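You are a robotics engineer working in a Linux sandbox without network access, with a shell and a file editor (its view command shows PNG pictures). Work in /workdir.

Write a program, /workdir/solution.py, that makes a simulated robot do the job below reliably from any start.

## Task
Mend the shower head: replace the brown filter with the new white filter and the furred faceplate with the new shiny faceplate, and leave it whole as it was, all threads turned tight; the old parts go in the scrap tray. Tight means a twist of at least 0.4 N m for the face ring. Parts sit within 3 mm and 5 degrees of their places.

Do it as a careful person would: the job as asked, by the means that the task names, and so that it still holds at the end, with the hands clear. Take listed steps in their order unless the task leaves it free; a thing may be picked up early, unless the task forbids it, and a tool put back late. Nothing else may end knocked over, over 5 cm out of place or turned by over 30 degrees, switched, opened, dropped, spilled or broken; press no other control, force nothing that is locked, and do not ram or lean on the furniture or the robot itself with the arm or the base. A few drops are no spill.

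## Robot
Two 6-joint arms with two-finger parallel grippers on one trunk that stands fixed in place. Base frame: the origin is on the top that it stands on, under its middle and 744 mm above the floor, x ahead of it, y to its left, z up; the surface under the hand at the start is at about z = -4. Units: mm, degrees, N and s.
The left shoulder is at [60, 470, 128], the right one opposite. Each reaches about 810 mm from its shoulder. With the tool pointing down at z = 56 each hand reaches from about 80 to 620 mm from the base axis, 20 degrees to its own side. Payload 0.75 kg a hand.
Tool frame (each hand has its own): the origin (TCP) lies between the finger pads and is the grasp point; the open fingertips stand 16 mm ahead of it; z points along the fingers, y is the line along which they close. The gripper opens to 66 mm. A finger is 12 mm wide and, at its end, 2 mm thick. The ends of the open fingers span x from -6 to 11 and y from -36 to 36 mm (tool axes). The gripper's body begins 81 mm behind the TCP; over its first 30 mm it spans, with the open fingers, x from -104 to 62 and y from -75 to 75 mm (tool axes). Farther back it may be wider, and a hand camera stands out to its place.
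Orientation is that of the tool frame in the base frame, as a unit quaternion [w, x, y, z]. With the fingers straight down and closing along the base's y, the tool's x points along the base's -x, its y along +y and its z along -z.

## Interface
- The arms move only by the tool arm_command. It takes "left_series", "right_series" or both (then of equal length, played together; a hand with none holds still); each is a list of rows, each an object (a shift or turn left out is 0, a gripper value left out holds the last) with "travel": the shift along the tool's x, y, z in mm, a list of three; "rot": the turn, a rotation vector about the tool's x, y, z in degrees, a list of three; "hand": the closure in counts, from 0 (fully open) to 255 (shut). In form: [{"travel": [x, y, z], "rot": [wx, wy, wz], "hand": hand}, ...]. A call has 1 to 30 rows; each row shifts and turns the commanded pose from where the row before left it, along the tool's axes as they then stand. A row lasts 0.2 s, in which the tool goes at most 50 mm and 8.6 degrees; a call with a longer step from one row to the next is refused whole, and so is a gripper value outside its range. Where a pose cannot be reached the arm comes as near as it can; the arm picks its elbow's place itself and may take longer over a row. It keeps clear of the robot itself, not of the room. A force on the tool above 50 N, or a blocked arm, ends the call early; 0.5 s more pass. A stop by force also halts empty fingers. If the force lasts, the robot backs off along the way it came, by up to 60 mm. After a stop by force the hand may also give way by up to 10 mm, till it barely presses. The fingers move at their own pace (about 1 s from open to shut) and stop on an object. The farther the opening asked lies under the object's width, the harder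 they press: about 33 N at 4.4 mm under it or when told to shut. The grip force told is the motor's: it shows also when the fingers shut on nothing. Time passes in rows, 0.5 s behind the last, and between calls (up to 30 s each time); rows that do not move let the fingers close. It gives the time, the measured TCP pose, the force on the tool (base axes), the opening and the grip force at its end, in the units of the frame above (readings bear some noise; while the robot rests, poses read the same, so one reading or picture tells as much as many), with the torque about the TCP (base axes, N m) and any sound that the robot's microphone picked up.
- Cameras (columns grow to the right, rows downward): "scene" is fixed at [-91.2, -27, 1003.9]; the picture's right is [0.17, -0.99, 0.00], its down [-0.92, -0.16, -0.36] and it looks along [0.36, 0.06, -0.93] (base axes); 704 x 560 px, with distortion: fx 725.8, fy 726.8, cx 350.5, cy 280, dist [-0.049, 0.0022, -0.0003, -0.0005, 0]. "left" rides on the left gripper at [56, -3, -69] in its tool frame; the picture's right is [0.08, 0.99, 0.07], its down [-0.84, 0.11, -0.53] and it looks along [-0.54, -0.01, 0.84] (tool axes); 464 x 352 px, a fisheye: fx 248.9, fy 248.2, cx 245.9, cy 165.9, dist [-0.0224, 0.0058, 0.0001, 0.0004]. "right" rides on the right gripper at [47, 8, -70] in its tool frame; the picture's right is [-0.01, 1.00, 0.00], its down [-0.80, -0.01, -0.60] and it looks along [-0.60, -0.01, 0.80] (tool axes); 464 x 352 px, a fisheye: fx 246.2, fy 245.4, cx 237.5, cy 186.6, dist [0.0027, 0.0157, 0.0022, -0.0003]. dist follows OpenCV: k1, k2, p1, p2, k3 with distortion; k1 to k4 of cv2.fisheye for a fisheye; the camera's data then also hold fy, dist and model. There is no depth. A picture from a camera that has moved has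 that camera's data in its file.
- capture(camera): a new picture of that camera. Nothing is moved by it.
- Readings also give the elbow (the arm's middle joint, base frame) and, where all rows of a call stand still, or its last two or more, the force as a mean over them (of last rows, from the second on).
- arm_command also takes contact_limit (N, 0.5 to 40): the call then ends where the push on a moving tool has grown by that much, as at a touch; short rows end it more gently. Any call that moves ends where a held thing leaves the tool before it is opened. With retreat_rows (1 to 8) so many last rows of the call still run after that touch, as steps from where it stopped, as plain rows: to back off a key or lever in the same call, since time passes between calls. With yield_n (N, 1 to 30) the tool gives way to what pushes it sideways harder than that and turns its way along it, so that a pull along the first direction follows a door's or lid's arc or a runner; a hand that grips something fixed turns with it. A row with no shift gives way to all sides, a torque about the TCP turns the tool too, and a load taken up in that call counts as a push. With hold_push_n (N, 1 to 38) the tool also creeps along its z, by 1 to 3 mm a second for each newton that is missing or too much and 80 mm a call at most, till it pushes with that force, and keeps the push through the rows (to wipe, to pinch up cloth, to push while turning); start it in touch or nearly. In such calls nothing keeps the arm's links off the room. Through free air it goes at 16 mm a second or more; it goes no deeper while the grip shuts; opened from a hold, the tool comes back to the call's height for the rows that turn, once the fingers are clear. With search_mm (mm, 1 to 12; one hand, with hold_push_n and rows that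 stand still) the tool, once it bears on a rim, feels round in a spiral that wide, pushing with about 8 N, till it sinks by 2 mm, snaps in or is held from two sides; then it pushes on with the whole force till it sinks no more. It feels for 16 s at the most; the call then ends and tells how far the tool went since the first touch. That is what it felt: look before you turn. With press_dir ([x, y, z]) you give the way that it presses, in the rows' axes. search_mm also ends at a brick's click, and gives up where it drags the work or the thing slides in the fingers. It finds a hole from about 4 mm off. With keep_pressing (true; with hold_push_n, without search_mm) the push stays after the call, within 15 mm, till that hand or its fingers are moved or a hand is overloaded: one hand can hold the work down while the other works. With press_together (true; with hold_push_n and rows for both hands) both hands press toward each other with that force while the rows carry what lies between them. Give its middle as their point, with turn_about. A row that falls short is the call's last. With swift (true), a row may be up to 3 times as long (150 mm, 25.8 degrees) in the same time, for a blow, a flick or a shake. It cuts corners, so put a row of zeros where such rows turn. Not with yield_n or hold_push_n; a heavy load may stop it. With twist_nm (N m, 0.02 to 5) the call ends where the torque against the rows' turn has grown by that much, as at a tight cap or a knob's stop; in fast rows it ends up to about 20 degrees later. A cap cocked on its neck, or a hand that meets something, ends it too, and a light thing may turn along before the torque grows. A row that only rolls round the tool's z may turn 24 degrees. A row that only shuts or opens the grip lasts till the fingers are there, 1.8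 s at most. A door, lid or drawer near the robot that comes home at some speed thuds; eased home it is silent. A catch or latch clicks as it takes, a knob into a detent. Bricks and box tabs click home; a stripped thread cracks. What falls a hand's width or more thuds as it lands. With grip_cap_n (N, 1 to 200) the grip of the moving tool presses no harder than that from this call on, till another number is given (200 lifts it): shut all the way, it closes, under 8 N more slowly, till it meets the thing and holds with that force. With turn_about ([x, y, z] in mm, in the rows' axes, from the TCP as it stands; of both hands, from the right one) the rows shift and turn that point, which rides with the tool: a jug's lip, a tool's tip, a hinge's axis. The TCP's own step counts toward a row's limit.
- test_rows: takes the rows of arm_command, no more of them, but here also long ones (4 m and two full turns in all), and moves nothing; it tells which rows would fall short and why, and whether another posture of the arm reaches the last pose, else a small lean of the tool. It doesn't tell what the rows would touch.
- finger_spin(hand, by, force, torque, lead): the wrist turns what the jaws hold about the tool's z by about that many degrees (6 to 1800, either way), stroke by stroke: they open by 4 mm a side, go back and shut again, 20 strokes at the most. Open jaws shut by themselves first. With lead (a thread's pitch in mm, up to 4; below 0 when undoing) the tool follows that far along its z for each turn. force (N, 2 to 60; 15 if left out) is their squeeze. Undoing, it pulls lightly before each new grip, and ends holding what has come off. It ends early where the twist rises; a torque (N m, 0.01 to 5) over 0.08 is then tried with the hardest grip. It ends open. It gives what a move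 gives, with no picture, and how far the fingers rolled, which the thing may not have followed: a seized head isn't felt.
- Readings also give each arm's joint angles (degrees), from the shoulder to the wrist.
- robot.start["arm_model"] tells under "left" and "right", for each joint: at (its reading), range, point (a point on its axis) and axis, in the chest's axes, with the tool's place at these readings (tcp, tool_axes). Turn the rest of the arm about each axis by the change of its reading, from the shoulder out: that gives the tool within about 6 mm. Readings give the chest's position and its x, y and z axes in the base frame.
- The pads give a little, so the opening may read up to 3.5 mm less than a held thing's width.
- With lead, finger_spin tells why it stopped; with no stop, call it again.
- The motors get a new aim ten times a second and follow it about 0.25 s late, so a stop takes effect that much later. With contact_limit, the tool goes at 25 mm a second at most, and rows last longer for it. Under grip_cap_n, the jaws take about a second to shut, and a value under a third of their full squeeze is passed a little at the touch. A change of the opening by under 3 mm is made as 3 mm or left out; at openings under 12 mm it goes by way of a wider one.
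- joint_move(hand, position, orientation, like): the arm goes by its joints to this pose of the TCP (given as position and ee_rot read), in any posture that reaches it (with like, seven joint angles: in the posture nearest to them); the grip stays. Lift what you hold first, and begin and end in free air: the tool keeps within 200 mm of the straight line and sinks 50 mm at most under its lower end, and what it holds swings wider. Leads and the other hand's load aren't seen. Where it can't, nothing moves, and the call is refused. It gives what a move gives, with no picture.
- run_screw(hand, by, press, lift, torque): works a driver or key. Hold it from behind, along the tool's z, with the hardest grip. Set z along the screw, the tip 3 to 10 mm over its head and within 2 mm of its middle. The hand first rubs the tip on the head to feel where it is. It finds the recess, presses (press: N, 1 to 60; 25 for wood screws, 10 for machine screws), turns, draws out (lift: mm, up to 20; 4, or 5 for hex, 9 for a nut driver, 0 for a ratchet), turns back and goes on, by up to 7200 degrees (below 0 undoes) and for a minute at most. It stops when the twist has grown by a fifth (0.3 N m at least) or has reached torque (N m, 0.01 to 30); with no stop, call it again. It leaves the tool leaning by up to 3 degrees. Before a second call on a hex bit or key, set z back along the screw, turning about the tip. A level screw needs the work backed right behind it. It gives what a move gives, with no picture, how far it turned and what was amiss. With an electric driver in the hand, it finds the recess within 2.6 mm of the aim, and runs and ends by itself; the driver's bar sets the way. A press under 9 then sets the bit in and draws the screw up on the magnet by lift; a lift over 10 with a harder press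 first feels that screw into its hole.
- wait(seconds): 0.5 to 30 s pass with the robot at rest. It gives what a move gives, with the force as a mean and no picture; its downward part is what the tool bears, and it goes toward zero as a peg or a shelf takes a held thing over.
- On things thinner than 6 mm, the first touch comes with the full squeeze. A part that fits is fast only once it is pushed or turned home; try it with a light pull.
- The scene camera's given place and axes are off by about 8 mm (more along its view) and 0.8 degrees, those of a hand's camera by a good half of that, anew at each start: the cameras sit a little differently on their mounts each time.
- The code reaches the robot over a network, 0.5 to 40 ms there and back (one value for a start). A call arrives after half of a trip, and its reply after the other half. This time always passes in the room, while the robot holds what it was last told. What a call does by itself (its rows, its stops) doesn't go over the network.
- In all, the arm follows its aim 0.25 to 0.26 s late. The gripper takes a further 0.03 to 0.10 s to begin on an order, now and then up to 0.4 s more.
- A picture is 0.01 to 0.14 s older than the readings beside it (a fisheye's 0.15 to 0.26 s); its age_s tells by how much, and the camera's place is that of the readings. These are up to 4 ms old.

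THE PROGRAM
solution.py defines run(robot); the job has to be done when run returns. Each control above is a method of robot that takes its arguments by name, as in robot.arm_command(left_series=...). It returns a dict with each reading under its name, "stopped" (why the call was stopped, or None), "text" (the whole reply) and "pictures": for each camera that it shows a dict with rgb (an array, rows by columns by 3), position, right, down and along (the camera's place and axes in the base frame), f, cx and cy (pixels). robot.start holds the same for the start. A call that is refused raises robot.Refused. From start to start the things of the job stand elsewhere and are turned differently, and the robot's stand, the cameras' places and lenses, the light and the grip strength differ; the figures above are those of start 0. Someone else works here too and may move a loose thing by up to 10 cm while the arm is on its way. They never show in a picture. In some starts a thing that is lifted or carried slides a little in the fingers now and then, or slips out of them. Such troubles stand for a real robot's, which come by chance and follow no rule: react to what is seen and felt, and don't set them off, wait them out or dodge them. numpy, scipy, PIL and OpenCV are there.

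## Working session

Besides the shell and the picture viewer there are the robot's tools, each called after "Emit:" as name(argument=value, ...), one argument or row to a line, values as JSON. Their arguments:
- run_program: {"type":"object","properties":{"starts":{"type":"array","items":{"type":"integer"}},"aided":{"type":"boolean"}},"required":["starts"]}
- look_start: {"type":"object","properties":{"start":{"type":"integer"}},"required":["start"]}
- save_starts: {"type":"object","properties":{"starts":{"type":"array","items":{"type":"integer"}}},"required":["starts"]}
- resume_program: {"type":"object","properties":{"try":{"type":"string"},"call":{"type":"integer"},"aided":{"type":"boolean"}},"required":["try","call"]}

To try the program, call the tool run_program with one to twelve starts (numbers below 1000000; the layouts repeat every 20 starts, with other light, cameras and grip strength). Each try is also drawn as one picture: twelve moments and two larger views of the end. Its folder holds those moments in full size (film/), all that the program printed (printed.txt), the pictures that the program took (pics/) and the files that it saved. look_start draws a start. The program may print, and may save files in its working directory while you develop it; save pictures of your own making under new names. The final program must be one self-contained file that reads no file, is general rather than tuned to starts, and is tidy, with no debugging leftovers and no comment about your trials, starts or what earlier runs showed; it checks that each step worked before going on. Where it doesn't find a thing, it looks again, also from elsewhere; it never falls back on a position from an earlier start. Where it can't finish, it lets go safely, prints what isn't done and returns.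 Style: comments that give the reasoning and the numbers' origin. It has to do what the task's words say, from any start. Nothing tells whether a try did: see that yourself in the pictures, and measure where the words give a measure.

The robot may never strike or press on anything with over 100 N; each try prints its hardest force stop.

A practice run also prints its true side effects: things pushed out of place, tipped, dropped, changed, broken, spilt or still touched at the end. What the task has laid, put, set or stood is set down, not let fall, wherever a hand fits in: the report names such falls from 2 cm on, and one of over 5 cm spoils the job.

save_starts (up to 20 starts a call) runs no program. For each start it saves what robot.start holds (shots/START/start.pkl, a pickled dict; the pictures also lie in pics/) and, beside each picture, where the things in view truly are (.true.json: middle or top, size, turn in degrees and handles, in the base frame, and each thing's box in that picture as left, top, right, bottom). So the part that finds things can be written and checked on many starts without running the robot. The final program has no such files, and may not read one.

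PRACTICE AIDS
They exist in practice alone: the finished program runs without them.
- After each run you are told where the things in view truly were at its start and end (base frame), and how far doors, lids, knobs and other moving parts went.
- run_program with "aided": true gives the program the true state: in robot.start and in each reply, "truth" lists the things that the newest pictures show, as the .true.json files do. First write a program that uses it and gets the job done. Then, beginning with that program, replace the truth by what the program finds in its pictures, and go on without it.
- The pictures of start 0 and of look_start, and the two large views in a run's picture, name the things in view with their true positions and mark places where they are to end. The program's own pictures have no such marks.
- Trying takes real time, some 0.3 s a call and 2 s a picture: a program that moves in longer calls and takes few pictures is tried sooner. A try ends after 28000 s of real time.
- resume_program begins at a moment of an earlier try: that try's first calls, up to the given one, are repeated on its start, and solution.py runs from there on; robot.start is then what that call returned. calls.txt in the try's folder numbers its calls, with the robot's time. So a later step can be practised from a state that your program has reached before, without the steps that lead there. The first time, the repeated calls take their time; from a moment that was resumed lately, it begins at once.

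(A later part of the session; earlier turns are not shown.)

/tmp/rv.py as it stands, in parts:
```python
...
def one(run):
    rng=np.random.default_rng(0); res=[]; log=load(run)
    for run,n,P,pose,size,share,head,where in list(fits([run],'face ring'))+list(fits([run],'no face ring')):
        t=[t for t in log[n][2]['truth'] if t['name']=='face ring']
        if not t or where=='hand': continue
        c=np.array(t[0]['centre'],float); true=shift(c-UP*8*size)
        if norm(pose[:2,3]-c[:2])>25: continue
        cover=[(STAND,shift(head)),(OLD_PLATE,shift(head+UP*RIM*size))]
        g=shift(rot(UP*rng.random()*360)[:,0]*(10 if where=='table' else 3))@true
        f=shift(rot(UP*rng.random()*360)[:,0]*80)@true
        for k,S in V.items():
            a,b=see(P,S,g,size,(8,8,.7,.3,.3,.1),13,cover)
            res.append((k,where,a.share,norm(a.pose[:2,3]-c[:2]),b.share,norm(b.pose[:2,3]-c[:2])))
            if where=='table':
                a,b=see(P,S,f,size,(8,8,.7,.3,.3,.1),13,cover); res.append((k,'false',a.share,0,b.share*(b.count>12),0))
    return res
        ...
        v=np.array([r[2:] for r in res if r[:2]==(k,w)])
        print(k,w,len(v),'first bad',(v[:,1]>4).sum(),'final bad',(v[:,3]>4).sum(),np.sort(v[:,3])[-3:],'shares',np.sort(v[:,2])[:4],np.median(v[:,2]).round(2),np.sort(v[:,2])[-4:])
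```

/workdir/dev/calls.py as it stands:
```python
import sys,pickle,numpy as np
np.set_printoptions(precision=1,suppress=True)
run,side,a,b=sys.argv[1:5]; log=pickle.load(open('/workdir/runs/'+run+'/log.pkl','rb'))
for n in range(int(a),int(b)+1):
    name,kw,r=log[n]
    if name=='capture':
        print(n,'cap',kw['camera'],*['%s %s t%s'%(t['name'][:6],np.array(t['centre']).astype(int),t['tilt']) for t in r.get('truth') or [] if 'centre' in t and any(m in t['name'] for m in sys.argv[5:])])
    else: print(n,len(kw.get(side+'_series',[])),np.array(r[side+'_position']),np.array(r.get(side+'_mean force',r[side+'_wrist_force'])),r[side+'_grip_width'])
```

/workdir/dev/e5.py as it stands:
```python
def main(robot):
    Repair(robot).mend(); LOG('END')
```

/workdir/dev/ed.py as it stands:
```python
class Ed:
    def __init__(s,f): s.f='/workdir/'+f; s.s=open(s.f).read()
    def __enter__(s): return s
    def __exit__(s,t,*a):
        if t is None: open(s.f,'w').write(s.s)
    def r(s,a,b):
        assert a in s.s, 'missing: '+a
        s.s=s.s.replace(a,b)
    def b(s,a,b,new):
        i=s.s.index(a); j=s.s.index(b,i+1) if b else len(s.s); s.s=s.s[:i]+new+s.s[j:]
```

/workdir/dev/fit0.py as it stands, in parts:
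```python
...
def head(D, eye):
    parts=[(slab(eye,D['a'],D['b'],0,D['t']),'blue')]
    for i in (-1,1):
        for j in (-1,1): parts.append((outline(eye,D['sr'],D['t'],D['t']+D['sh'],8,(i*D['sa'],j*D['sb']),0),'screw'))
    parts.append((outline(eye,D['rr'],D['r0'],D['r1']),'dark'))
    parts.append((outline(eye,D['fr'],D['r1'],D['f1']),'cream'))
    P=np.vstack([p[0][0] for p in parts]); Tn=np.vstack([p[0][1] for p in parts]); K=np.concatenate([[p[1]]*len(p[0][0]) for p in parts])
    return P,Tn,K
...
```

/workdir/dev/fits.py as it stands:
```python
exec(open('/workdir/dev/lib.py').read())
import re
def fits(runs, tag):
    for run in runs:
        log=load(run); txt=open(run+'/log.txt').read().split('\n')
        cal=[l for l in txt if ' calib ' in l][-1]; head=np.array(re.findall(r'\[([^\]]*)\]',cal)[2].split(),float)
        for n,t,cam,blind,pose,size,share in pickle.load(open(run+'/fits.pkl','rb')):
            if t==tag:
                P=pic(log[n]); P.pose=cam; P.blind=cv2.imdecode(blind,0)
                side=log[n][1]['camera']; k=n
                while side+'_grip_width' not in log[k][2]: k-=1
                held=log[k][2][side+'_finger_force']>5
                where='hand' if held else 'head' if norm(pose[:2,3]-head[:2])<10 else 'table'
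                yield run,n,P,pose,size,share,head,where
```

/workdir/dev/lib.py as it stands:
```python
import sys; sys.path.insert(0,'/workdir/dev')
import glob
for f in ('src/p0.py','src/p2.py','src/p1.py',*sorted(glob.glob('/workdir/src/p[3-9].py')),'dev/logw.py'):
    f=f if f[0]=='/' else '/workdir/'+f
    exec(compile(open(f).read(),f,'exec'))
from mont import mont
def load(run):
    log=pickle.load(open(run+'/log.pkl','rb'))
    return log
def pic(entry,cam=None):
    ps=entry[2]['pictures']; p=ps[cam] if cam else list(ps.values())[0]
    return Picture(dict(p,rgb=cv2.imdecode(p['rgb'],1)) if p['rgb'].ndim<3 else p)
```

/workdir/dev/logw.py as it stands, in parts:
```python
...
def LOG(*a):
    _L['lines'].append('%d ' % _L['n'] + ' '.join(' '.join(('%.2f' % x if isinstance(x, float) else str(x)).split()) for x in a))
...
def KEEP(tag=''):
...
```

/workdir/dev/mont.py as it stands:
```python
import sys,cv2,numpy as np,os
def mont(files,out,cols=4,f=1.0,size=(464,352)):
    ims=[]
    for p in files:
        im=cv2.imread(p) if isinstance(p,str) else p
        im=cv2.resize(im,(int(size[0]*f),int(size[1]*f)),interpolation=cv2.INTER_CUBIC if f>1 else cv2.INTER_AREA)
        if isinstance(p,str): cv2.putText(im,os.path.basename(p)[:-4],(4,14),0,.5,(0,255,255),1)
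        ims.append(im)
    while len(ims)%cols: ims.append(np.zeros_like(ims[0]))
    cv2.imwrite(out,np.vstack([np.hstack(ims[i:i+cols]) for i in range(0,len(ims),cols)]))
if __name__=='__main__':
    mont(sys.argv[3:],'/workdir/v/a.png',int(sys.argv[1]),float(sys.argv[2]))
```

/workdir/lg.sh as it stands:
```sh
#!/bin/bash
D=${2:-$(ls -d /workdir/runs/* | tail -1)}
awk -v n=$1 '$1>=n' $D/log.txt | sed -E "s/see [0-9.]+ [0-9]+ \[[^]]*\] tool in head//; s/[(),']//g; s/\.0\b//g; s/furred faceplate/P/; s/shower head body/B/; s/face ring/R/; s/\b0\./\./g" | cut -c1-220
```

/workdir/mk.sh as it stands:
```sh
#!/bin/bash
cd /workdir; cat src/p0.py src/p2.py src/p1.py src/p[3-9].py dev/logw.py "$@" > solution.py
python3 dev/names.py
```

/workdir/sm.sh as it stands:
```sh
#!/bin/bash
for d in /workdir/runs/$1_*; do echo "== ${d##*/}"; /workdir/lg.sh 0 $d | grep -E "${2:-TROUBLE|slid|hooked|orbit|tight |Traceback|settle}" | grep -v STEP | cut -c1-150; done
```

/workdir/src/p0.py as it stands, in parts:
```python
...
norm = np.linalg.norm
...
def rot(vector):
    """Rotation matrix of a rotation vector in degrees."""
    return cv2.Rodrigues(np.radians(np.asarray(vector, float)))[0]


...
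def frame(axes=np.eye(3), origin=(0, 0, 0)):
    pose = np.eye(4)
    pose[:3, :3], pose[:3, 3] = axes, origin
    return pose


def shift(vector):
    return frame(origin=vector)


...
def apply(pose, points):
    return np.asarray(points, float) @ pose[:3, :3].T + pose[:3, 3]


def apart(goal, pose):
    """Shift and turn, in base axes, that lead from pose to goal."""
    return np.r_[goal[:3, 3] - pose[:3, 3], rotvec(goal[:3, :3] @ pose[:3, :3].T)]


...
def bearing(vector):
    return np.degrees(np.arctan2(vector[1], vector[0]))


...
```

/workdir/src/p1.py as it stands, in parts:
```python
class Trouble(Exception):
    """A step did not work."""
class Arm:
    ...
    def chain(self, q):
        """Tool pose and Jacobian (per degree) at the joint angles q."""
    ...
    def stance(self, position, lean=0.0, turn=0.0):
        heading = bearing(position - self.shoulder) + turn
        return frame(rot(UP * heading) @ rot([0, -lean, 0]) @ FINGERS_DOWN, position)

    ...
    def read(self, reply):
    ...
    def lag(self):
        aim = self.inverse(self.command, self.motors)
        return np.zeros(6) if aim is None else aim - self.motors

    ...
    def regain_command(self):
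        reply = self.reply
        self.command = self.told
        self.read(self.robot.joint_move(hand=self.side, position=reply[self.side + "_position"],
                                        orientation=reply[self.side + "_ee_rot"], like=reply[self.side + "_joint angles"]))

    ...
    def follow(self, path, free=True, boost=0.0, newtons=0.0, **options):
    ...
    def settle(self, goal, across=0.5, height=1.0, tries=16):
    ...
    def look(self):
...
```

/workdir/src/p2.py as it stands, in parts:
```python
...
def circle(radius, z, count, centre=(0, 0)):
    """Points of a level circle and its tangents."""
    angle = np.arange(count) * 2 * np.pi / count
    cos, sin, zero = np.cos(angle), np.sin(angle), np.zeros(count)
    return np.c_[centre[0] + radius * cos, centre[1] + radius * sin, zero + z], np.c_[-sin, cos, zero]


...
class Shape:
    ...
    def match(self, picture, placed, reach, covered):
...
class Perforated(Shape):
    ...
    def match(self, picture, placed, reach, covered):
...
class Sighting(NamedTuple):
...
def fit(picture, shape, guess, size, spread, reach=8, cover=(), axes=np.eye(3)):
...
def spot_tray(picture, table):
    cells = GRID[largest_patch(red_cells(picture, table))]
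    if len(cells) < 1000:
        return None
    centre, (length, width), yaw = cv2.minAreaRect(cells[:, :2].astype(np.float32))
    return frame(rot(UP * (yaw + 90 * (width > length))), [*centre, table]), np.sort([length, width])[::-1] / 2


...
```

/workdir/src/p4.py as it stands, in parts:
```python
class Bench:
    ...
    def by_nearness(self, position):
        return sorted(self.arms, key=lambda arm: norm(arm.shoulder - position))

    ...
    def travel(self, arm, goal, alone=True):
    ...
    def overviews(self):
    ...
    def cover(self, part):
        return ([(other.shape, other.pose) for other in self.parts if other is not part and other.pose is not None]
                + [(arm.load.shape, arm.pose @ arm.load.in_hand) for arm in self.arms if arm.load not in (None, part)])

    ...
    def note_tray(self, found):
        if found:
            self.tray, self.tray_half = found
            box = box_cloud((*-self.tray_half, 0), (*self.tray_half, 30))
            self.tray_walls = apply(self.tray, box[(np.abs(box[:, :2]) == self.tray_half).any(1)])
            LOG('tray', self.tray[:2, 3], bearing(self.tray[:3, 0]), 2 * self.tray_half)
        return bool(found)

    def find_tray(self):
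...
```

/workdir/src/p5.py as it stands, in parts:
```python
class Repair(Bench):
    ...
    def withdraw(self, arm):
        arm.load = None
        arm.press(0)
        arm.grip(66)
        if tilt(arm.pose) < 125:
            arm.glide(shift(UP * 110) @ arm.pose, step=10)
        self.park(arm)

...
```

```bash
cd /workdir && sed -i "s/c=np.array(t\[0\]\['centre'\],float); /c=np.array(t[0]['centre'],float); c[:2]+=head[:2]-[u for u in log[0][2]['truth'] if 'body' in u['name'] or 'furred' in u['name']][0]['centre'][:2]; /; s/(v\[:,1\]>4)/(v[:,1]>3.5)/; s/(v\[:,3\]>4)/(v[:,3]>3.5)/" /tmp/rv.py && sed -i "s/^V={/V={'both':Shape(Drum(28.45, 0, 16, 'any'), Bore(25.2, 3, 21.4, 16, 'any')),/" /tmp/rv.py && python3 /tmp/rv.py
```

```text
both table 57 first bad 38 final bad 2 [3.02 3.92 4.38] shares [0.33 0.43 0.44 0.73] 0.85 [0.94 0.95 0.95 0.96]
both head 152 first bad 0 final bad 1 [1.35 1.37 6.3 ] shares [0.42 0.5  0.53 0.56] 0.88 [0.98 0.98 0.98 1.  ]
both false 57 first bad 0 final bad 0 [0. 0. 0.] shares [0. 0. 0. 0.] 0.17 [0.43 0.45 0.46 0.46]
dark table 57 first bad 30 final bad 1 [2.41 2.87 6.49] shares [0.39 0.41 0.44 0.45] 0.71 [0.81 0.81 0.81 0.84]
dark head 152 first bad 0 final bad 0 [1.34 1.51 1.8 ] shares [0.32 0.36 0.44 0.46] 0.85 [0.96 0.98 0.98 1.  ]
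dark false 57 first bad 0 final bad 0 [0. 0. 0.] shares [0. 0. 0. 0.] 0.0 [0.22 0.24 0.24 0.29]
any table 57 first bad 37 final bad 1 [2.99 3.36 3.98] shares [0.21 0.44 0.66 0.67] 0.85 [0.94 0.94 0.95 0.95]
any head 152 first bad 0 final bad 1 [1.8  1.82 8.37] shares [0.32 0.38 0.44 0.51] 0.85 [0.96 0.98 0.98 1.  ]
any false 57 first bad 0 final bad 0 [0. 0. 0.] shares [0. 0. 0. 0.] 0.0 [0.33 0.34 0.38 0.38]
```

```bash
cd /workdir && cat > /tmp/ed1.py <<'E'
import sys; sys.path.insert(0,'/workdir/dev')
from ed import Ed
with Ed('src/p4.py') as e:
    e.b('    def see(self', '    def see_on_head', '''    def sight(self, picture, part, guess, spread, reach, **options):
        seen = first = fit(picture, part.shape, guess, self.size, spread, reach, self.cover(part), **options)
        if spread[0] > 5 and first.share < 0.7:
            for offset in circle(7, 0, 8)[0] + apart(first.pose, guess)[:3] * [1, 1, 0]:
                other = fit(picture, part.shape, shift(offset) @ guess, self.size, spread, 5, self.cover(part), **options)
                if other.score > 1.15 * seen.score and other.share > seen.share:
                    seen = other
        return seen

    def see(self, picture, part, guesses, spread=(8, 8, 0.7, 0.3, 0.3, 0.1), reach=13, **options):
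        best = Sighting(None, 0, 0)
        for guess in guesses:
            seen = self.sight(picture, part, guess, spread, reach, **options)
            if seen.share > part.shape.enough and seen.count > 12 and seen.score > 1.15 * best.score:
                best = seen
                LOG('  see', part.name, seen.share, seen.count, apart(seen.pose, guesses[0])); KEEP(part.name)
                if guess is guesses[0] and seen.share > 0.7:
                    break
        if not best.count: LOG('  unseen', part.name, seen.share); KEEP('no ' + part.name)
        return best.pose

''')
E
python3 /tmp/ed1.py; ./mk.sh dev/e5.py
```

```text
undefined STATE restore
undefined START Fake
```

Emit:
run_program(
  starts=[104,102,101,105,112,113,114,115,116,117,118,119],
  aided=true,
)

```text
start 104: the program ran to its end; ended at 929 s after 450 calls; force stops 0; side effects: none; picture: runs/042_start104/film.png
truly, at the start (base frame, mm): white filter middle [326.0, -212.0, 17.0], turned -136.0 degrees; shiny faceplate middle [241.0, 31.0, 1.0], turned 150.0 degrees; face ring middle [348.0, 50.0, 80.0], turned -87.0 degrees; furred faceplate middle [348.0, 50.0, 91.0], turned -87.0 degrees; scrap top [228.0, 256.0, -4.0], turned -70.0 degrees; shower head body middle [348.0, 50.0, 40.0], turned -87.0 degrees; scrap tray middle [228.0, 256.0, 6.0], turned -70.0 degrees; leaflet middle [583.0, 70.0, 134.0], turned -88.0 degrees
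truly, at the end (base frame, mm): shiny faceplate middle [348.0, 50.0, 91.0], turned 129.0 degrees; face ring middle [348.0, 50.0, 80.0], turned 142.0 degrees; brown filter middle [244.0, 222.0, 22.0], turned -53.0 degrees; furred faceplate middle [218.0, 292.0, 5.0], turned -98.0 degrees; scrap top [229.0, 256.0, -4.0], turned -70.0 degrees; scrap tray middle [229.0, 256.0, 6.0], turned -70.0 degrees; shower head body middle [348.0, 50.0, 40.0], turned -90.0 degrees
Could not screw the face ring tight: the face ring is not where it was
The shower head is mended.

start 102: the program ran to its end; ended at 876 s after 442 calls; force stops 0; side effects: none; picture: runs/042_start102/film.png
truly, at the start (base frame, mm): white filter middle [226.0, -263.0, 18.0], turned 164.0 degrees; shiny faceplate middle [170.0, -346.0, 2.0], turned 48.0 degrees; face ring middle [223.0, -14.0, 81.0], turned -87.0 degrees; furred faceplate middle [223.0, -14.0, 91.0], turned -87.0 degrees; scrap top [75.0, 242.0, -4.0], turned -102.0 degrees; shower head body middle [223.0, -14.0, 41.0], turned -87.0 degrees; leaflet middle [428.0, -43.0, 124.0], turned -99.0 degrees; scrap tray middle [75.0, 242.0, 6.0], turned -102.0 degrees
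truly, at the end (base frame, mm): shiny faceplate middle [223.0, -14.0, 91.0], turned 79.0 degrees; face ring middle [223.0, -14.0, 81.0], turned 141.0 degrees; brown filter middle [69.0, 202.0, 22.0], turned -101.0 degrees; furred faceplate middle [85.0, 278.0, 6.0], turned -96.0 degrees; scrap top [75.0, 242.0, -4.0], turned -102.0 degrees; scrap tray middle [75.0, 242.0, 6.0], turned -102.0 degrees; leaflet middle [428.0, -43.0, 124.0], turned -99.0 degrees; shower head body middle [223.0, -14.0, 41.0], turned -88.0 degrees
Could not fit the shiny faceplate: the shiny faceplate is not where it was
The shower head is mended.

start 101: the program ran to its end; ended at 909 s after 422 calls; force stops 0; side effects: none; picture: runs/042_start101/film.png
truly, at the start (base frame, mm): white filter middle [258.0, -183.0, 16.0], turned -73.0 degrees; shiny faceplate middle [276.0, -79.0, 0.0], turned 134.0 degrees; face ring middle [183.0, -72.0, 76.0], turned -86.0 degrees; furred faceplate middle [183.0, -72.0, 86.0], turned -86.0 degrees; scrap top [216.0, 146.0, -5.0], turned -90.0 degrees; leaflet middle [435.0, -48.0, 123.0], turned -90.0 degrees; shower head body middle [183.0, -72.0, 38.0], turned -86.0 degrees; scrap tray middle [216.0, 146.0, 6.0], turned -90.0 degrees
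truly, at the end (base frame, mm): shiny faceplate middle [183.0, -72.0, 86.0], turned -156.0 degrees; face ring middle [183.0, -72.0, 76.0], turned -122.0 degrees; brown filter middle [218.0, 109.0, 20.0], turned -75.0 degrees; furred faceplate middle [217.0, 179.0, 4.0], turned -88.0 degrees; scrap top [216.0, 146.0, -5.0], turned -90.0 degrees; scrap tray middle [216.0, 146.0, 6.0], turned -90.0 degrees; shower head body middle [183.0, -72.0, 38.0], turned -88.0 degrees; leaflet middle [435.0, -48.0, 123.0], turned -90.0 degrees
The shower head is mended.

start 105: the program ran to its end; ended at 1014 s after 481 calls; force stops 0; side effects: none; picture: runs/042_start105/film.png
truly, at the start (base frame, mm): white filter middle [258.0, -190.0, 25.0], turned -99.0 degrees; shiny faceplate middle [118.0, -45.0, 7.0], turned 39.0 degrees; face ring middle [217.0, -36.0, 93.0], turned -85.0 degrees; furred faceplate middle [217.0, -36.0, 104.0], turned -85.0 degrees; scrap top [190.0, 259.0, 1.0], turned -128.0 degrees; leaflet middle [472.0, 68.0, 137.0], turned -74.0 degrees; shower head body middle [217.0, -36.0, 49.0], turned -85.0 degrees; scrap tray middle [190.0, 259.0, 11.0], turned -128.0 degrees
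truly, at the end (base frame, mm): shiny faceplate middle [218.0, -36.0, 104.0], turned -6.0 degrees; face ring middle [217.0, -36.0, 93.0], turned 7.0 degrees; brown filter middle [170.0, 228.0, 29.0], turned -75.0 degrees; furred faceplate middle [213.0, 288.0, 11.0], turned -114.0 degrees; scrap top [190.0, 258.0, 1.0], turned -128.0 degrees; scrap tray middle [190.0, 258.0, 11.0], turned -128.0 degrees; leaflet middle [472.0, 68.0, 137.0], turned -74.0 degrees; shower head body middle [217.0, -36.0, 49.0], turned -88.0 degrees
The shower head is mended.

start 112: the program ran to its end; ended at 887 s after 424 calls; force stops 0; side effects: none; picture: runs/042_start112/film.png
truly, at the start (base frame, mm): white filter middle [277.0, -127.0, 16.0], turned -29.0 degrees; shiny faceplate middle [238.0, -248.0, 0.0], turned -174.0 degrees; face ring middle [275.0, -17.0, 78.0], turned -88.0 degrees; furred faceplate middle [275.0, -17.0, 89.0], turned -88.0 degrees; scrap top [212.0, 156.0, -6.0], turned -42.0 degrees; shower head body middle [275.0, -17.0, 39.0], turned -88.0 degrees; leaflet middle [503.0, -134.0, 122.0], turned -94.0 degrees; scrap tray middle [212.0, 156.0, 4.0], turned -42.0 degrees
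truly, at the end (base frame, mm): white filter middle [275.0, -17.0, 67.0], turned -26.0 degrees; shiny faceplate middle [275.0, -18.0, 89.0], turned -164.0 degrees; face ring middle [275.0, -17.0, 78.0], turned 13.0 degrees; brown filter middle [233.0, 134.0, 20.0], turned -40.0 degrees; furred faceplate middle [186.0, 177.0, 4.0], turned -65.0 degrees; scrap top [213.0, 155.0, -6.0], turned -42.0 degrees; scrap tray middle [213.0, 155.0, 4.0], turned -42.0 degrees; leaflet middle [503.0, -134.0, 122.0], turned -94.0 degrees; shower head body middle [275.0, -17.0, 39.0], turned -91.0 degrees
The shower head is mended.

start 113: the program ran to its end; ended at 970 s after 456 calls; force stops 0; side effects: none; picture: runs/042_start113/film.png
truly, at the start (base frame, mm): white filter middle [177.0, -134.0, 22.0], turned 147.0 degrees; shiny faceplate middle [72.0, -279.0, 5.0], turned -172.0 degrees; face ring middle [179.0, 3.0, 86.0], turned -97.0 degrees; furred faceplate middle [179.0, 3.0, 97.0], turned -97.0 degrees; scrap top [77.0, 185.0, 0.0], turned -71.0 degrees; leaflet middle [470.0, 53.0, 121.0], turned -88.0 degrees; shower head body middle [179.0, 3.0, 45.0], turned -97.0 degrees; scrap tray middle [77.0, 185.0, 10.0], turned -71.0 degrees
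truly, at the end (base frame, mm): shiny faceplate middle [179.0, 3.0, 97.0], turned 170.0 degrees; face ring middle [179.0, 3.0, 86.0], turned 49.0 degrees; brown filter middle [88.0, 152.0, 26.0], turned -105.0 degrees; furred faceplate middle [66.0, 214.0, 10.0], turned -83.0 degrees; scrap top [77.0, 185.0, 0.0], turned -71.0 degrees; scrap tray middle [77.0, 185.0, 10.0], turned -71.0 degrees; leaflet middle [470.0, 53.0, 121.0], turned -88.0 degrees
The shower head is mended.

start 114: the program ran to its end; ended at 824 s after 404 calls; force stops 0; side effects: none; picture: runs/042_start114/film.png
truly, at the start (base frame, mm): white filter middle [235.0, -75.0, 17.0], turned -116.0 degrees; shiny faceplate middle [138.0, -203.0, 1.0], turned -162.0 degrees; face ring middle [231.0, 33.0, 78.0], turned -87.0 degrees; furred faceplate middle [231.0, 33.0, 88.0], turned -87.0 degrees; scrap top [154.0, 280.0, -4.0], turned -56.0 degrees; leaflet middle [425.0, -16.0, 115.0], turned -94.0 degrees; shower head body middle [231.0, 33.0, 39.0], turned -87.0 degrees; scrap tray middle [154.0, 280.0, 6.0], turned -56.0 degrees
truly, at the end (base frame, mm): shiny faceplate middle [231.0, 34.0, 88.0], turned -166.0 degrees; face ring middle [231.0, 33.0, 78.0], turned 143.0 degrees; brown filter middle [173.0, 242.0, 21.0], turned -36.0 degrees; furred faceplate middle [132.0, 297.0, 5.0], turned -72.0 degrees; scrap top [154.0, 278.0, -4.0], turned -56.0 degrees; scrap tray middle [154.0, 278.0, 6.0], turned -56.0 degrees; shower head body middle [231.0, 33.0, 39.0], turned -91.0 degrees; leaflet middle [425.0, -16.0, 115.0], turned -94.0 degrees
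The shower head is mended.

start 115: the program ran to its end; ended at 648 s after 304 calls; force stops 0; side effects: none; picture: runs/042_start115/film.png
truly, at the start (base frame, mm): white filter middle [329.0, -243.0, 24.0], turned 2.0 degrees; shiny faceplate middle [343.0, -151.0, 6.0], turned 89.0 degrees; face ring middle [323.0, -27.0, 90.0], turned -79.0 degrees; furred faceplate middle [323.0, -27.0, 101.0], turned -79.0 degrees; scrap top [162.0, 143.0, 0.0], turned -56.0 degrees; shower head body middle [323.0, -27.0, 48.0], turned -79.0 degrees; leaflet middle [541.0, -31.0, 128.0], turned -86.0 degrees; scrap tray middle [162.0, 143.0, 11.0], turned -56.0 degrees
truly, at the end (base frame, mm): white filter middle [329.0, -243.0, 24.0], turned 2.0 degrees; shiny faceplate middle [343.0, -151.0, 6.0], turned 89.0 degrees; face ring middle [221.0, -121.0, 4.0], turned -28.0 degrees; brown filter middle [323.0, -27.0, 78.0], turned -76.0 degrees; furred faceplate middle [384.0, 178.0, 6.0], turned -63.0 degrees; scrap top [162.0, 143.0, 0.0], turned -56.0 degrees; scrap tray middle [162.0, 143.0, 11.0], turned -56.0 degrees; shower head body middle [323.0, -27.0, 48.0], turned -76.0 degrees
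Could not scrap the furred faceplate: the scrap tray is not where it was
Could not scrap the furred faceplate: the scrap tray is not where it was
Could not scrap the furred faceplate: the scrap tray is not where it was
Could not scrap the furred faceplate: the scrap tray is not where it was
Could not scrap the furred faceplate: the furred faceplate is not where it was
Not done: scrap the furred faceplate; scrap the brown filter; fit the white filter; fit the shiny faceplate; screw the face ring tight; take the hands away

start 116: the program ran to its end; ended at 1049 s after 503 calls; force stops 0; side effects: none; picture: runs/042_start116/film.png
truly, at the start (base frame, mm): white filter middle [299.0, -221.0, 21.0], turned -175.0 degrees; shiny faceplate middle [155.0, -79.0, 3.0], turned 84.0 degrees; face ring middle [302.0, -25.0, 90.0], turned -97.0 degrees; furred faceplate middle [302.0, -25.0, 102.0], turned -97.0 degrees; scrap top [179.0, 240.0, -3.0], turned -113.0 degrees; shower head body middle [302.0, -25.0, 46.0], turned -97.0 degrees; leaflet middle [548.0, 8.0, 132.0], turned -92.0 degrees; scrap tray middle [179.0, 240.0, 7.0], turned -113.0 degrees
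truly, at the end (base frame, mm): white filter middle [302.0, -25.0, 77.0], turned -165.0 degrees; shiny faceplate middle [302.0, -26.0, 102.0], turned 71.0 degrees; face ring middle [302.0, -25.0, 90.0], turned -1.0 degrees; brown filter middle [168.0, 208.0, 25.0], turned -79.0 degrees; furred faceplate middle [191.0, 277.0, 7.0], turned -114.0 degrees; scrap top [180.0, 239.0, -3.0], turned -113.0 degrees; scrap tray middle [180.0, 239.0, 7.0], turned -113.0 degrees; shower head body middle [302.0, -25.0, 46.0], turned -100.0 degrees
Could not screw the face ring tight: the fingers missed the face ring
The shower head is mended.

start 117: the program ran to its end; ended at 836 s after 421 calls; force stops 0; side effects: none; picture: runs/042_start117/film.png
truly, at the start (base frame, mm): white filter middle [219.0, -38.0, 21.0], turned -130.0 degrees; shiny faceplate middle [221.0, -259.0, 5.0], turned 69.0 degrees; face ring middle [298.0, 6.0, 83.0], turned -79.0 degrees; furred faceplate middle [298.0, 6.0, 93.0], turned -79.0 degrees; scrap top [147.0, 144.0, 0.0], turned -92.0 degrees; shower head body middle [298.0, 6.0, 44.0], turned -79.0 degrees; leaflet middle [513.0, 190.0, 139.0], turned -82.0 degrees; scrap tray middle [147.0, 144.0, 9.0], turned -92.0 degrees
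truly, at the end (base frame, mm): shiny faceplate middle [298.0, 7.0, 93.0], turned 77.0 degrees; face ring middle [298.0, 6.0, 83.0], turned 135.0 degrees; brown filter middle [147.0, 109.0, 25.0], turned -89.0 degrees; furred faceplate middle [150.0, 179.0, 9.0], turned -85.0 degrees; scrap top [147.0, 144.0, 0.0], turned -92.0 degrees; leaflet middle [513.0, 190.0, 139.0], turned -82.0 degrees; scrap tray middle [147.0, 144.0, 9.0], turned -92.0 degrees; shower head body middle [298.0, 6.0, 44.0], turned -82.0 degrees
The shower head is mended.

start 118: the program ran to its end; ended at 913 s after 440 calls; force stops 0; side effects: none; picture: runs/042_start118/film.png
truly, at the start (base frame, mm): white filter middle [193.0, -168.0, 20.0], turned -144.0 degrees; shiny faceplate middle [59.0, -245.0, 4.0], turned 86.0 degrees; face ring middle [208.0, -48.0, 81.0], turned -94.0 degrees; furred faceplate middle [208.0, -48.0, 92.0], turned -94.0 degrees; scrap top [205.0, 128.0, -2.0], turned -142.0 degrees; shower head body middle [208.0, -48.0, 42.0], turned -94.0 degrees; leaflet middle [490.0, 44.0, 133.0], turned -92.0 degrees; scrap tray middle [205.0, 128.0, 9.0], turned -142.0 degrees
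truly, at the end (base frame, mm): white filter middle [208.0, -48.0, 70.0], turned -145.0 degrees; shiny faceplate middle [208.0, -48.0, 92.0], turned 63.0 degrees; face ring middle [208.0, -48.0, 81.0], turned 165.0 degrees; brown filter middle [175.0, 103.0, 24.0], turned -38.0 degrees; furred faceplate middle [237.0, 151.0, 8.0], turned -157.0 degrees; scrap top [205.0, 128.0, -2.0], turned -142.0 degrees; scrap tray middle [205.0, 128.0, 9.0], turned -142.0 degrees; shower head body middle [208.0, -48.0, 42.0], turned -96.0 degrees; leaflet middle [490.0, 44.0, 133.0], turned -92.0 degrees
The shower head is mended.

start 119: the program ran to its end; ended at 925 s after 447 calls; force stops 0; side effects: none; picture: runs/042_start119/film.png
truly, at the start (base frame, mm): white filter middle [263.0, -98.0, 22.0], turned -30.0 degrees; shiny faceplate middle [198.0, -131.0, 5.0], turned 50.0 degrees; face ring middle [333.0, 4.0, 87.0], turned -84.0 degrees; furred faceplate middle [333.0, 4.0, 98.0], turned -84.0 degrees; scrap top [273.0, 177.0, -2.0], turned -81.0 degrees; shower head body middle [333.0, 4.0, 45.0], turned -84.0 degrees; scrap tray middle [273.0, 177.0, 8.0], turned -81.0 degrees; leaflet middle [634.0, -6.0, 131.0], turned -85.0 degrees
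truly, at the end (base frame, mm): shiny faceplate middle [333.0, 4.0, 98.0], turned 67.0 degrees; face ring middle [333.0, 4.0, 87.0], turned -57.0 degrees; brown filter middle [279.0, 141.0, 25.0], turned -77.0 degrees; furred faceplate middle [266.0, 209.0, 8.0], turned -97.0 degrees; scrap top [274.0, 176.0, -2.0], turned -81.0 degrees; scrap tray middle [274.0, 176.0, 8.0], turned -81.0 degrees; shower head body middle [333.0, 4.0, 45.0], turned -87.0 degrees
The shower head is mended.
```

```bash
cd /workdir && ./lg.sh 0 runs/042_start115 | grep -E 'tray [^[]|tray \[[0-9. ]+\] -?[0-9.]+ \[|TROUB| P |unseen' | grep -v truth | tail -42 | cut -c1-110; ./lg.sh 0 runs/042_start116 | grep -B9 -A14 TROUBLE | cut -c1-170; ./sm.sh 042 'tray cells' | awk '{printf "%s ", $1=="==" ? "\n"$2 : $4"/"$5}'
```

```text
175 see P .88 45 [-.05 -.04 .12 .01 .01 . ]
177 see P 1.00 53 [ .06 .19 -.4 -.03 -.01 . ]
179 see P .85 45 [ .42 -.02 -.84 -.02 .01 . ]
182 closed P -1.14
186 tray cells 2155 276
186 TROUBLE the scrap tray is not where it was
195 tray [162.79 138.94] 123.69 [171.26 126.89]
197 tray [169.03 134.51] 27.12 [139.91 128.62]
200 down P -2 [-.01 -1.58 8.32] [-.25 -.71 11.07]
208 unseen P .16
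210 candidate P [357.5 117.5 -6.31]
212 see P .96 50 [-2.01 1.97 1.35 .48 .78 -. ]
212 plan P 6.96 left .00
213 see P .92 48 [-.02 -.03 .14 .01 .02 . ]
215 see P 1.00 53 [ .07 .57 -.16 -.01 -.01 . ]
217 see P .93 50 [ .24 -.18 -.59 . -.02 -. ]
222 closed P -1.84
226 tray cells 2198 297
226 TROUBLE the scrap tray is not where it was
235 tray [162.79 138.94] 123.69 [171.26 126.89]
237 tray [169.76 133.02] 27.12 [139.86 129.76]
241 down P 1 [-.19 -.19 1.59] [-1.33 .83 9.64]
249 unseen P .11
251 candidate P [295. 57.5 -6.31]
253 see P .92 47 [-.9 -.09 .96 .87 .8 -. ]
253 plan P 14.77 left 10.00
255 see P .94 50 [-.04 .04 .21 .01 .01 -. ]
257 see P .98 53 [ .3 .43 -.29 .01 .01 -. ]
259 see P .85 47 [ .43 -.07 -.36 .03 .01 -. ]
262 closed P -.34
266 tray cells 1708 158
266 TROUBLE the scrap tray is not where it was
274 tray [163.02 138.91] 124.02 [171.16 126.66]
276 tray [168.75 135. ] 26.57 [140.87 124.1 ]
280 down P 1 [ 1.02 -1.82 3.74] [ .36 -.45 8.4 ]
288 unseen P .11
290 candidate P [360. 115. -6.31]
292 see P .92 48 [ 5.06 -2.76 1.49 .33 .47 . ]
292 plan P 10.03 left .00
293 see P .94 49 [-.06 .04 .14 .01 .01 -. ]
295 unseen P .00
295 TROUBLE the P is not where it was
404 closed R -.04
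409 screw .09 .12
415 see R .74 31 [-.2 -1.28 .34 -.22 .56 -. ]
422 settle 7 8 [-.48 -.07 1.3 .09 .21 -.12]
424 closed R .36
426 ! arm_command 926.80 {stopped: stopped in row 18 right hand: the torque grew by the amount asked; the commanded pose is now the measured one stopped in row 18 right h
430 see R .87 39 [-.06 -.5 .19 .61 .1 -. ]
438 settle 7 8 [ -.11 -.89 -15.03 -1.57 .72 -.61]
440 closed R -17.24
440 TROUBLE the fingers missed the R
441 truth [white filter [303 -25 77] -164 0 shiny faceplate [303 -26 102] 72 0 R [303 -25 90] 1 0 P [191 277 7] -114 0 B [303 -25 46] -100 0 leaflet [548 8 132] -92 0 scr
451 STEP screw the R tight
453 see R .94 48 [ .09 .08 -.07 .68 -.46 . ]
453 SITS R [ .09 .08 -.07] .82 15
456 stand .96 79 [ 1.07 -.04 .11]
456 see R .76 39 [ .15 -.09 .62 -.03 .03 . ]
458 see R .78 38 [ .22 .12 .6 -.01 .03 . ]
460 see R .78 35 [-.13 -. .41 -.03 .04 . ]
467 closed R .36
469 ! arm_command 998.60 {stopped: stopped in row 3 right hand: the torque grew by the amount asked; the commanded pose is now the measured one stopped in row 3 right han
473 see R .83 34 [-.5 .14 .45 .64 .23 . ]
481 settle 7 8 [-.23 .01 -3.98 .38 .09 -.72]
483 closed R .36
497 tight .15 [. .02 . .52 .56 .49 .41 .33 .37 .18 .17 .18 .44 .56 .73]

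042_start101 1609/0 1107/0 1439/0 1748/0 
042_start102 1739/0 1085/0 1283/0 1611/0 
042_start104 1290/0 969/0 1385/0 1328/0 
042_start105 1556/0 918/0 2248/0 1986/0 
042_start112 1376/0 820/0 1170/0 1531/0 
042_start113 1446/0 916/0 1805/0 1682/0 
042_start114 1379/14 904/0 548/0 1131/0 
042_start115 1647/76 2155/276 2198/297 1708/158 
042_start116 1563/0 777/0 2152/0 1808/0 
042_start117 1909/0 1169/0 2070/0 2060/0 
042_start118 1588/0 1043/0 1263/0 1810/0 
042_start119 1451/0 828/0 1834/0 1564/0 
```

```bash
cd /workdir && python3 dev/calls.py 042_start116 right 424 440 ring body; python3 - <<'E'
exec(open('/workdir/dev/lib.py').read())
log=load('runs/042_start115'); ims=[]
for n in (197,186):
    P=pic(log[n]); ims+= [P.rgb[...,::-1].astype(np.uint8), np.dstack([(P.tones['red']*255).astype(np.uint8)]*3)]
    r,g,b=np.moveaxis(P.colour,2,0); x=(r-g)/(r+g+.2); ims.append(cv2.applyColorMap((np.clip(x/.5,0,1)*255).astype(np.uint8),cv2.COLORMAP_JET))
mont(ims,'/workdir/v/a.png',3,.9)
E
```

```text
424 9 [311.4 -37.2 105.4] [ 5.2  8.4 -0. ] 60.5
425 7 [311.5 -37.1 105.6] [-3.  -5.3  3.1] 60.5
426 28 [311.8 -38.  105. ] [5.3 9.8 4.9] 60.1
427 6 [311.7 -37.8 105.3] [-2.5 -3.7 -4.2] 60.1
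428 4 [312.2 -37.3 109.5] [ 1.5  2.6 -3.3] 65.9
429 20 [310.7 -35.2 117.2] [-1.7 -4.3 -0. ] 65.9
430 cap right face r [302 -25  90] t0 shower [302 -25  46] t0
431 3 [311.7 -37.1 117. ] [-2.5 -3.6  0.4] 65.9
432 3 [311.3 -37.8 114.4] [-3.4 -5.9 -0. ] 65.9
433 3 [311.6 -37.1 110.5] [ -5.4 -10.   -1.8] 65.9
434 3 [311.2 -37.5 110.5] [-3.6 -6.8 -0.7] 65.9
435 3 [311.2 -37.4 110.5] [-2.9 -5.1  0.3] 65.9
436 3 [311.5 -37.  110. ] [-3.2 -5.6  0.3] 65.9
437 3 [310.6 -38.6 108.2] [-5.7 -9.  -1.7] 65.9
438 3 [311.1 -36.6 120.3] [ 6.3 10.7  0.7] 65.9
439 9 [311.  -36.7 120.2] [ 6.2 10.8  0.7] 43.3
440 7 [311.  -36.7 120.2] [5.6 9.1 0.1] 42.9
```

View /workdir/v/a.png

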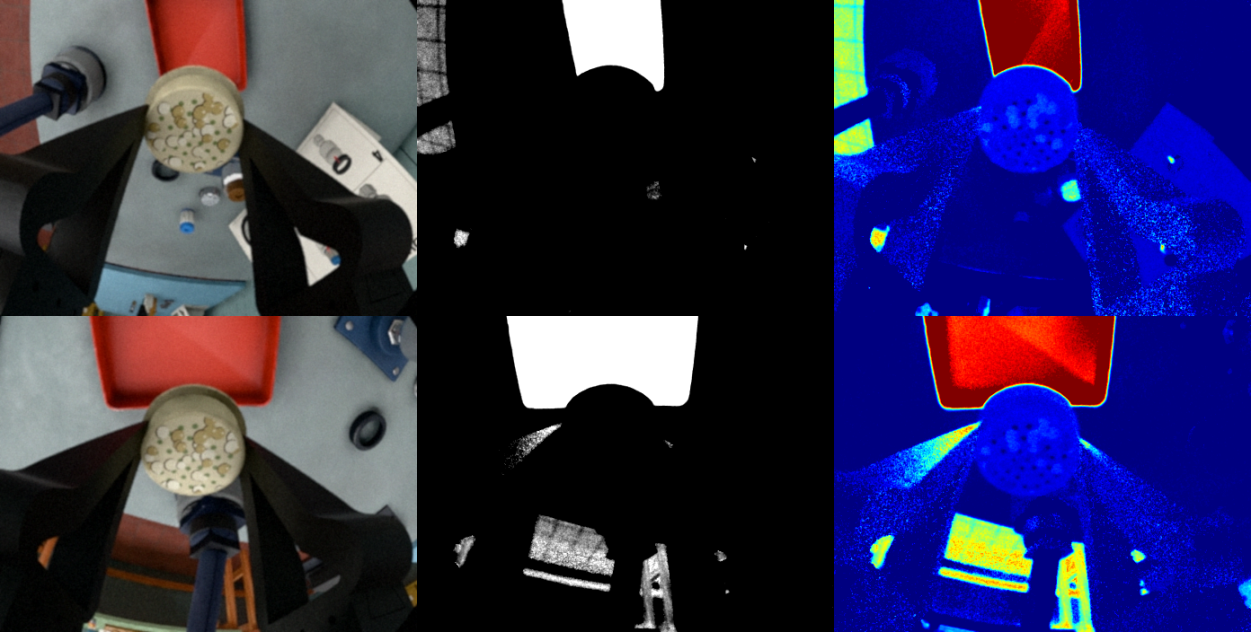

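```bash
cd /workdir && cat > /tmp/tr.py <<'E'
import pickle,glob,re,sys,numpy as np
np.set_printoptions(precision=0,suppress=True)
for d in sorted(glob.glob(sys.argv[1])):
    L=open(d+'/log.txt').read().split('\n'); log=pickle.load(open(d+'/log.pkl','rb'))
    T={}
    for e in log[:60]:
        for t in e[2].get('truth') or []: T.setdefault(t['name'],t)
    cal=[l for l in L if ' calib ' in l][-1]; head=np.array(re.findall(r'\[([^\]]*)\]',cal)[2].split(),float); off=head[:2]-T['shower head body']['centre'][:2]
    o=[]
    for l in [l for l in L if re.match(r'\d+ tray \[',l)][:2]:
        a,b=[np.array(x.split(),float) for x in re.findall(r'\[([^\]]*)\]',l)]; yaw=float(l.split(']')[1].split()[0])
        o+=[a-off-T['scrap tray']['centre'][:2],round((yaw-T['scrap tray']['yaw']+90)%180-90),b,'|']
    print(d[14:],*o,T['scrap tray']['size'])
E
python3 /tmp/tr.py 'runs/04[02]*' | tr -d '.'
```

```text
10 [-3  1] 0 [160 133] | [ 1 -0] 0 [160 134] | [1600, 1330, 290]
100 [5 3] -1 [172 125] | [-2  0] 0 [170 125] | [1720, 1260, 280]
102 [-2 -3] 0 [183 140] | [3 1] -1 [181 139] | [1820, 1400, 270]
103 [-4 -4] 0 [166 122] | [-0 -1] -1 [166 121] | [1670, 1230, 280]
104 [11  7] -1 [174 126] | [3 1] -1 [172 124] | [1720, 1230, 300]
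106 [4 2] 1 [173 124] | [0 0] 1 [172 126] | [1750, 1270, 270]
107 [3 2] 0 [164 129] | [1 0] 0 [163 127] | [1630, 1270, 290]
108 [1 1] 1 [161 127] | [1 1] 1 [157 124] | [1620, 1270, 270]
109 [7 3] -1 [184 132] | [4 0] -1 [179 133] | [1830, 1320, 300]
111 [ 4 -3] 0 [160 120] | [-2 -1] 0 [160 122] | [1620, 1230, 270]
101 [5 5] 0 [170 145] | [-0  0] 0 [165 140] | [1660, 1390, 300]
102 [ 1 -5] 0 [183 140] | [3 1] -1 [181 139] | [1820, 1400, 270]
104 [11  7] 0 [175 126] | [3 1] 0 [172 124] | [1720, 1230, 300]
105 [1 7] 1 [172 126] | [-2 -0] 1 [168 124] | [1680, 1240, 290]
112 [ 6 -5] 0 [158 123] | [-0  1] 0 [156 121] | [1570, 1220, 270]
113 [-3  1] 1 [166 122] | [2 1] 0 [165 122] | [1660, 1210, 300]
114 [ 5 -3] 0 [176 122] | [ 3 -6] 0 [161 123] | [1760, 1230, 300]
115 [ 1 -3] 0 [171 127] | [ 8 -7] 0 [149 129] | [1730, 1280, 300]
116 [ -7 -12] 1 [150 125] | [-4 -2] 1 [168 124] | [1680, 1250, 290]
117 [0 1] 0 [174 140] | [3 2] -1 [172 140] | [1730, 1390, 270]
118 [-0 -4] 0 [179 131] | [1 0] 0 [181 133] | [1800, 1320, 300]
119 [1 1] 1 [156 127] | [-0 -1] 0 [156 127] | [1570, 1270, 260]
```

```bash
cd /workdir && cat > /tmp/sg.py <<'E'
import pickle,glob,re,sys,numpy as np,zlib,base64
np.set_printoptions(precision=2,suppress=True,linewidth=200)
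for d in sorted(glob.glob(sys.argv[1])):
    fs=sorted(glob.glob(d+'/state_*'),key=lambda f:int(f.split('_')[-1][:-4]))
    for f in (fs if len(sys.argv)>2 else fs[-1:]):
        st=pickle.loads(zlib.decompress(base64.b64decode(open(f).read())))
        print(d[14:],*[x for a in st['arms'] for x in (a['sag'][:3],a['friction'][:3],'|')], open(d+'/log.txt').read().count('settle'))
E
python3 /tmp/sg.py 'runs/042*'; python3 /tmp/sg.py 'runs/042*116' 1; python3 - <<'E'
exec(open('/workdir/dev/lib.py').read())
log=load('runs/042_start116')
class R: start=log[0][2]
a=Arm(R,'right'); 
for n in range(426,439):
    name,kw,r=log[n]
    if name=='capture': continue
    for row in kw['right_series']: a.command=a.command@frame(rot(row.get('rot',[0,0,0])),row.get('travel',[0,0,0]))
    a.read(r)
    if r['stopped']: a.command=a.told
    print(n,a.motors,a.lag())
E
```

```text
101 [ 0.01  0.25 -0.52] [0.3  0.01 0.37] | [ 0.01  0.25 -0.35] [ 0.32 -0.05  0.45] | 2
102 [-0.06  0.26 -0.59] [ 0.24 -0.    0.54] | [ 0.05  0.18 -0.32] [ 0.25 -0.04  0.45] | 3
104 [ 0.02  0.25 -0.5 ] [0.38 0.14 0.6 ] | [-0.01  0.18 -0.41] [ 0.3  -0.04  0.46] | 1
105 [-0.05  0.13 -0.42] [0.3  0.04 0.44] | [-0.06  0.43 -0.47] [0.37 0.   0.46] | 1
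112 [-0.01  0.33 -0.65] [ 0.34 -0.02  0.46] | [ 0.02  0.3  -0.39] [0.29 0.09 0.37] | 2
113 [ 0.09  0.54 -0.5 ] [0.31 0.02 0.38] | [ 0.01  0.05 -0.52] [0.33 0.06 0.52] | 2
114 [ 0.1   0.43 -0.43] [0.3  0.   0.54] | [-0.03  0.27 -0.52] [0.22 0.01 0.52] | 1
115 [ 0.01  0.2  -0.63] [ 0.3  -0.02  0.48] | [ 0.05  0.3  -0.63] [ 0.33 -0.04  0.46] | 0
116 [-0.09  0.35 -0.54] [ 0.24 -0.04  0.5 ] | [ 0.05  0.37 -0.57] [0.33 0.11 0.51] | 4
117 [ 0.04  0.25 -0.72] [0.28 0.01 0.63] | [-0.02  0.16 -0.55] [ 0.3  -0.04  0.4 ] | 0
118 [ 0.01  0.22 -0.49] [0.22 0.   0.44] | [-0.12  0.3  -0.48] [0.34 0.02 0.48] | 3
119 [ 0.02  0.36 -0.71] [0.32 0.1  0.38] | [-0.14  0.23 -0.71] [0.37 0.03 0.56] | 3
116 [ 0.    0.23 -0.55] [0.29 0.05 0.48] | [ 0.    0.23 -0.55] [0.29 0.05 0.48] | 4
116 [ 0.01  0.12 -0.46] [ 0.28 -0.09  0.31] | [ 0.02  0.24 -0.62] [0.31 0.   0.4 ] | 4
116 [-0.05  0.19 -0.47] [ 0.31 -0.12  0.31] | [ 0.03  0.2  -0.55] [0.32 0.03 0.49] | 4
116 [-0.04  0.18 -0.55] [ 0.3  -0.07  0.36] | [-0.    0.27 -0.65] [0.33 0.01 0.46] | 4
116 [-0.13  0.36 -0.51] [ 0.25 -0.04  0.49] | [-0.05  0.41 -0.56] [ 0.31 -0.02  0.48] | 4
116 [-0.09  0.35 -0.54] [ 0.24 -0.04  0.5 ] | [ 0.    0.32 -0.61] [ 0.34 -0.02  0.58] | 4
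116 [-0.09  0.35 -0.54] [ 0.24 -0.04  0.5 ] | [ 0.01  0.24 -0.55] [ 0.35 -0.03  0.5 ] | 4
116 [-0.09  0.35 -0.54] [ 0.24 -0.04  0.5 ] | [ 0.05  0.33 -0.5 ] [0.33 0.09 0.54] | 4
116 [-0.09  0.35 -0.54] [ 0.24 -0.04  0.5 ] | [ 0.05  0.37 -0.57] [0.33 0.11 0.51] | 4
426 [  60.47   33.91   63.69   -1.77   86.38 -113.1 ] [0. 0. 0. 0. 0. 0.]
427 [  60.46   33.97   63.53   -1.69   86.53 -113.58] [ 0.02 -1.39 -0.22 -0.07 -0.21  0.51]
428 [  60.46   33.46   63.58   -1.74   86.32 -113.58] [ 0.02 -0.87 -0.27 -0.02 -0.    0.51]
429 [ 60.67  33.2   62.53  -1.61  87.32 -31.77] [ 0.21  0.39 -0.25  0.24 -0.1   0.75]
431 [ 60.43  33.29  62.42  -1.52  87.77 -32.11] [-0.22  0.71 -0.44 -0.16  0.3   0.48]
432 [ 60.43  33.56  62.49  -1.53  87.91 -32.51] [ 0.4   0.67 -0.47  0.02  0.19  0.52]
433 [ 60.46  34.14  62.26  -1.57  87.92 -32.96] [ 0.39  0.3  -0.18  0.06 -0.39  0.57]
434 [ 60.47  34.1   62.33  -1.56  87.99 -33.19] [ 0.41  0.55 -0.45  0.    0.3   0.36]
435 [ 60.48  34.12  62.3   -1.57  88.   -33.51] [-0.    0.6  -0.36  0.03 -0.04  0.43]
436 [ 60.48  34.25  62.16  -1.57  88.   -33.52] [ 0.02  0.59 -0.26  0.02 -0.04  0.14]
437 [ 60.46  34.44  62.21  -1.53  88.45 -33.78] [ 0.02  0.47 -0.45 -0.02 -0.02  0.39]
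438 [ 60.45  32.62  62.91  -1.35  87.2  -32.09] [ 0.02 -0.82  0.21  0.   -0.19  1.15]
```

```bash
cd /workdir && cat > /tmp/ed1.py <<'E'
import sys; sys.path.insert(0,'/workdir/dev')
from ed import Ed
with Ed('src/p1.py') as e:
    e.r('''            if stopped:
                self.command = self.told
            if self.load and self.width < 8:
                raise Trouble(f"the {self.load.name} has left the fingers")
            if stopped and "torque grew" in stopped:
                return False
''', '''            if self.load and self.width < 8:
                raise Trouble(f"the {self.load.name} has left the fingers")
            if stopped and "torque grew" in stopped:
                self.regain_command()
                return False
''')
    e.b('    def settle(', '    def feel_down', '''    def settle(self, goal, across=0.5, height=1.0):
        allowed, boosts = np.array([across, across, height, 1.0, 1.0, 3.0]), np.zeros((2, 6))

        def worst(miss):
            return max(norm(miss[:2]), np.abs(miss[2:]).max())

        for i in range(24):
            before = self.q
            pose, jacobian = self.chain(before)
            miss, jacobian = apart(goal, pose) / allowed, jacobian / allowed[:, None]
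            if worst(miss) < max(1, i / 6):
                if i > 9: LOG('   settle', i, apart(goal, self.pose))
                return
            for joints in ([0], [4], [1], [0, 4], [3, 4], [0, 1, 4], [0, 2, 4], [0, 1, 2, 4], list(range(6))):
                step = np.zeros(6)
                step[joints] = np.linalg.lstsq(jacobian[:, joints], miss, rcond=None)[0]
                if worst(miss - jacobian @ step) < 0.75:
                    break
            way = (step > 0).astype(int), np.arange(6)
            self.follow([before + step], boost=boosts[way])
            short = (before + step - self.q) * np.sign(step)
            boosts[way] = np.clip(boosts[way] + np.clip(short / 2, -0.2, 0.1), -0.3, 0.8)
        raise Trouble(f"the {self.side} hand does not get to its place")

''')
with Ed('src/p5.py') as e:
    e.r(', tries=8', '')
    e.r('''        for arm in self.arms:
            part = arm.load
''', '''        tray_moved = self.head.pose is not None and self.tray is None
        for arm in self.arms:
            part = arm.load
''')
    e.r('''                    part.pose = None
            self.withdraw(arm)
''', '''                    part.pose = None
            self.withdraw(arm)
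        if tray_moved:
            self.find_tray()
''')
with Ed('src/p4.py') as e:
    e.b('    def find_tray(', '    def find_head', '''    def find_tray(self):
        for picture in self.overviews():
            if self.note_tray(spot_tray(picture, self.table)):
                middle = self.tray[:3, 3]
                arm = self.by_nearness(middle)[0]
                if arm.load:
                    return
                turn = (bearing(self.tray[:3, 0]) - bearing(middle - arm.shoulder)) % 180 - 90
                ahead = apply(arm.mount, [0, -115, 335])
                self.travel(arm, arm.stance(middle, 0, turn) @ shift(-ahead))
                if self.note_tray(spot_tray(arm.look(), self.table)):
                    return
        raise Trouble("the scrap tray is nowhere to be seen")

''')
E
python3 /tmp/ed1.py; ./mk.sh dev/e5.py
```

```text
undefined STATE restore
undefined START Fake
```

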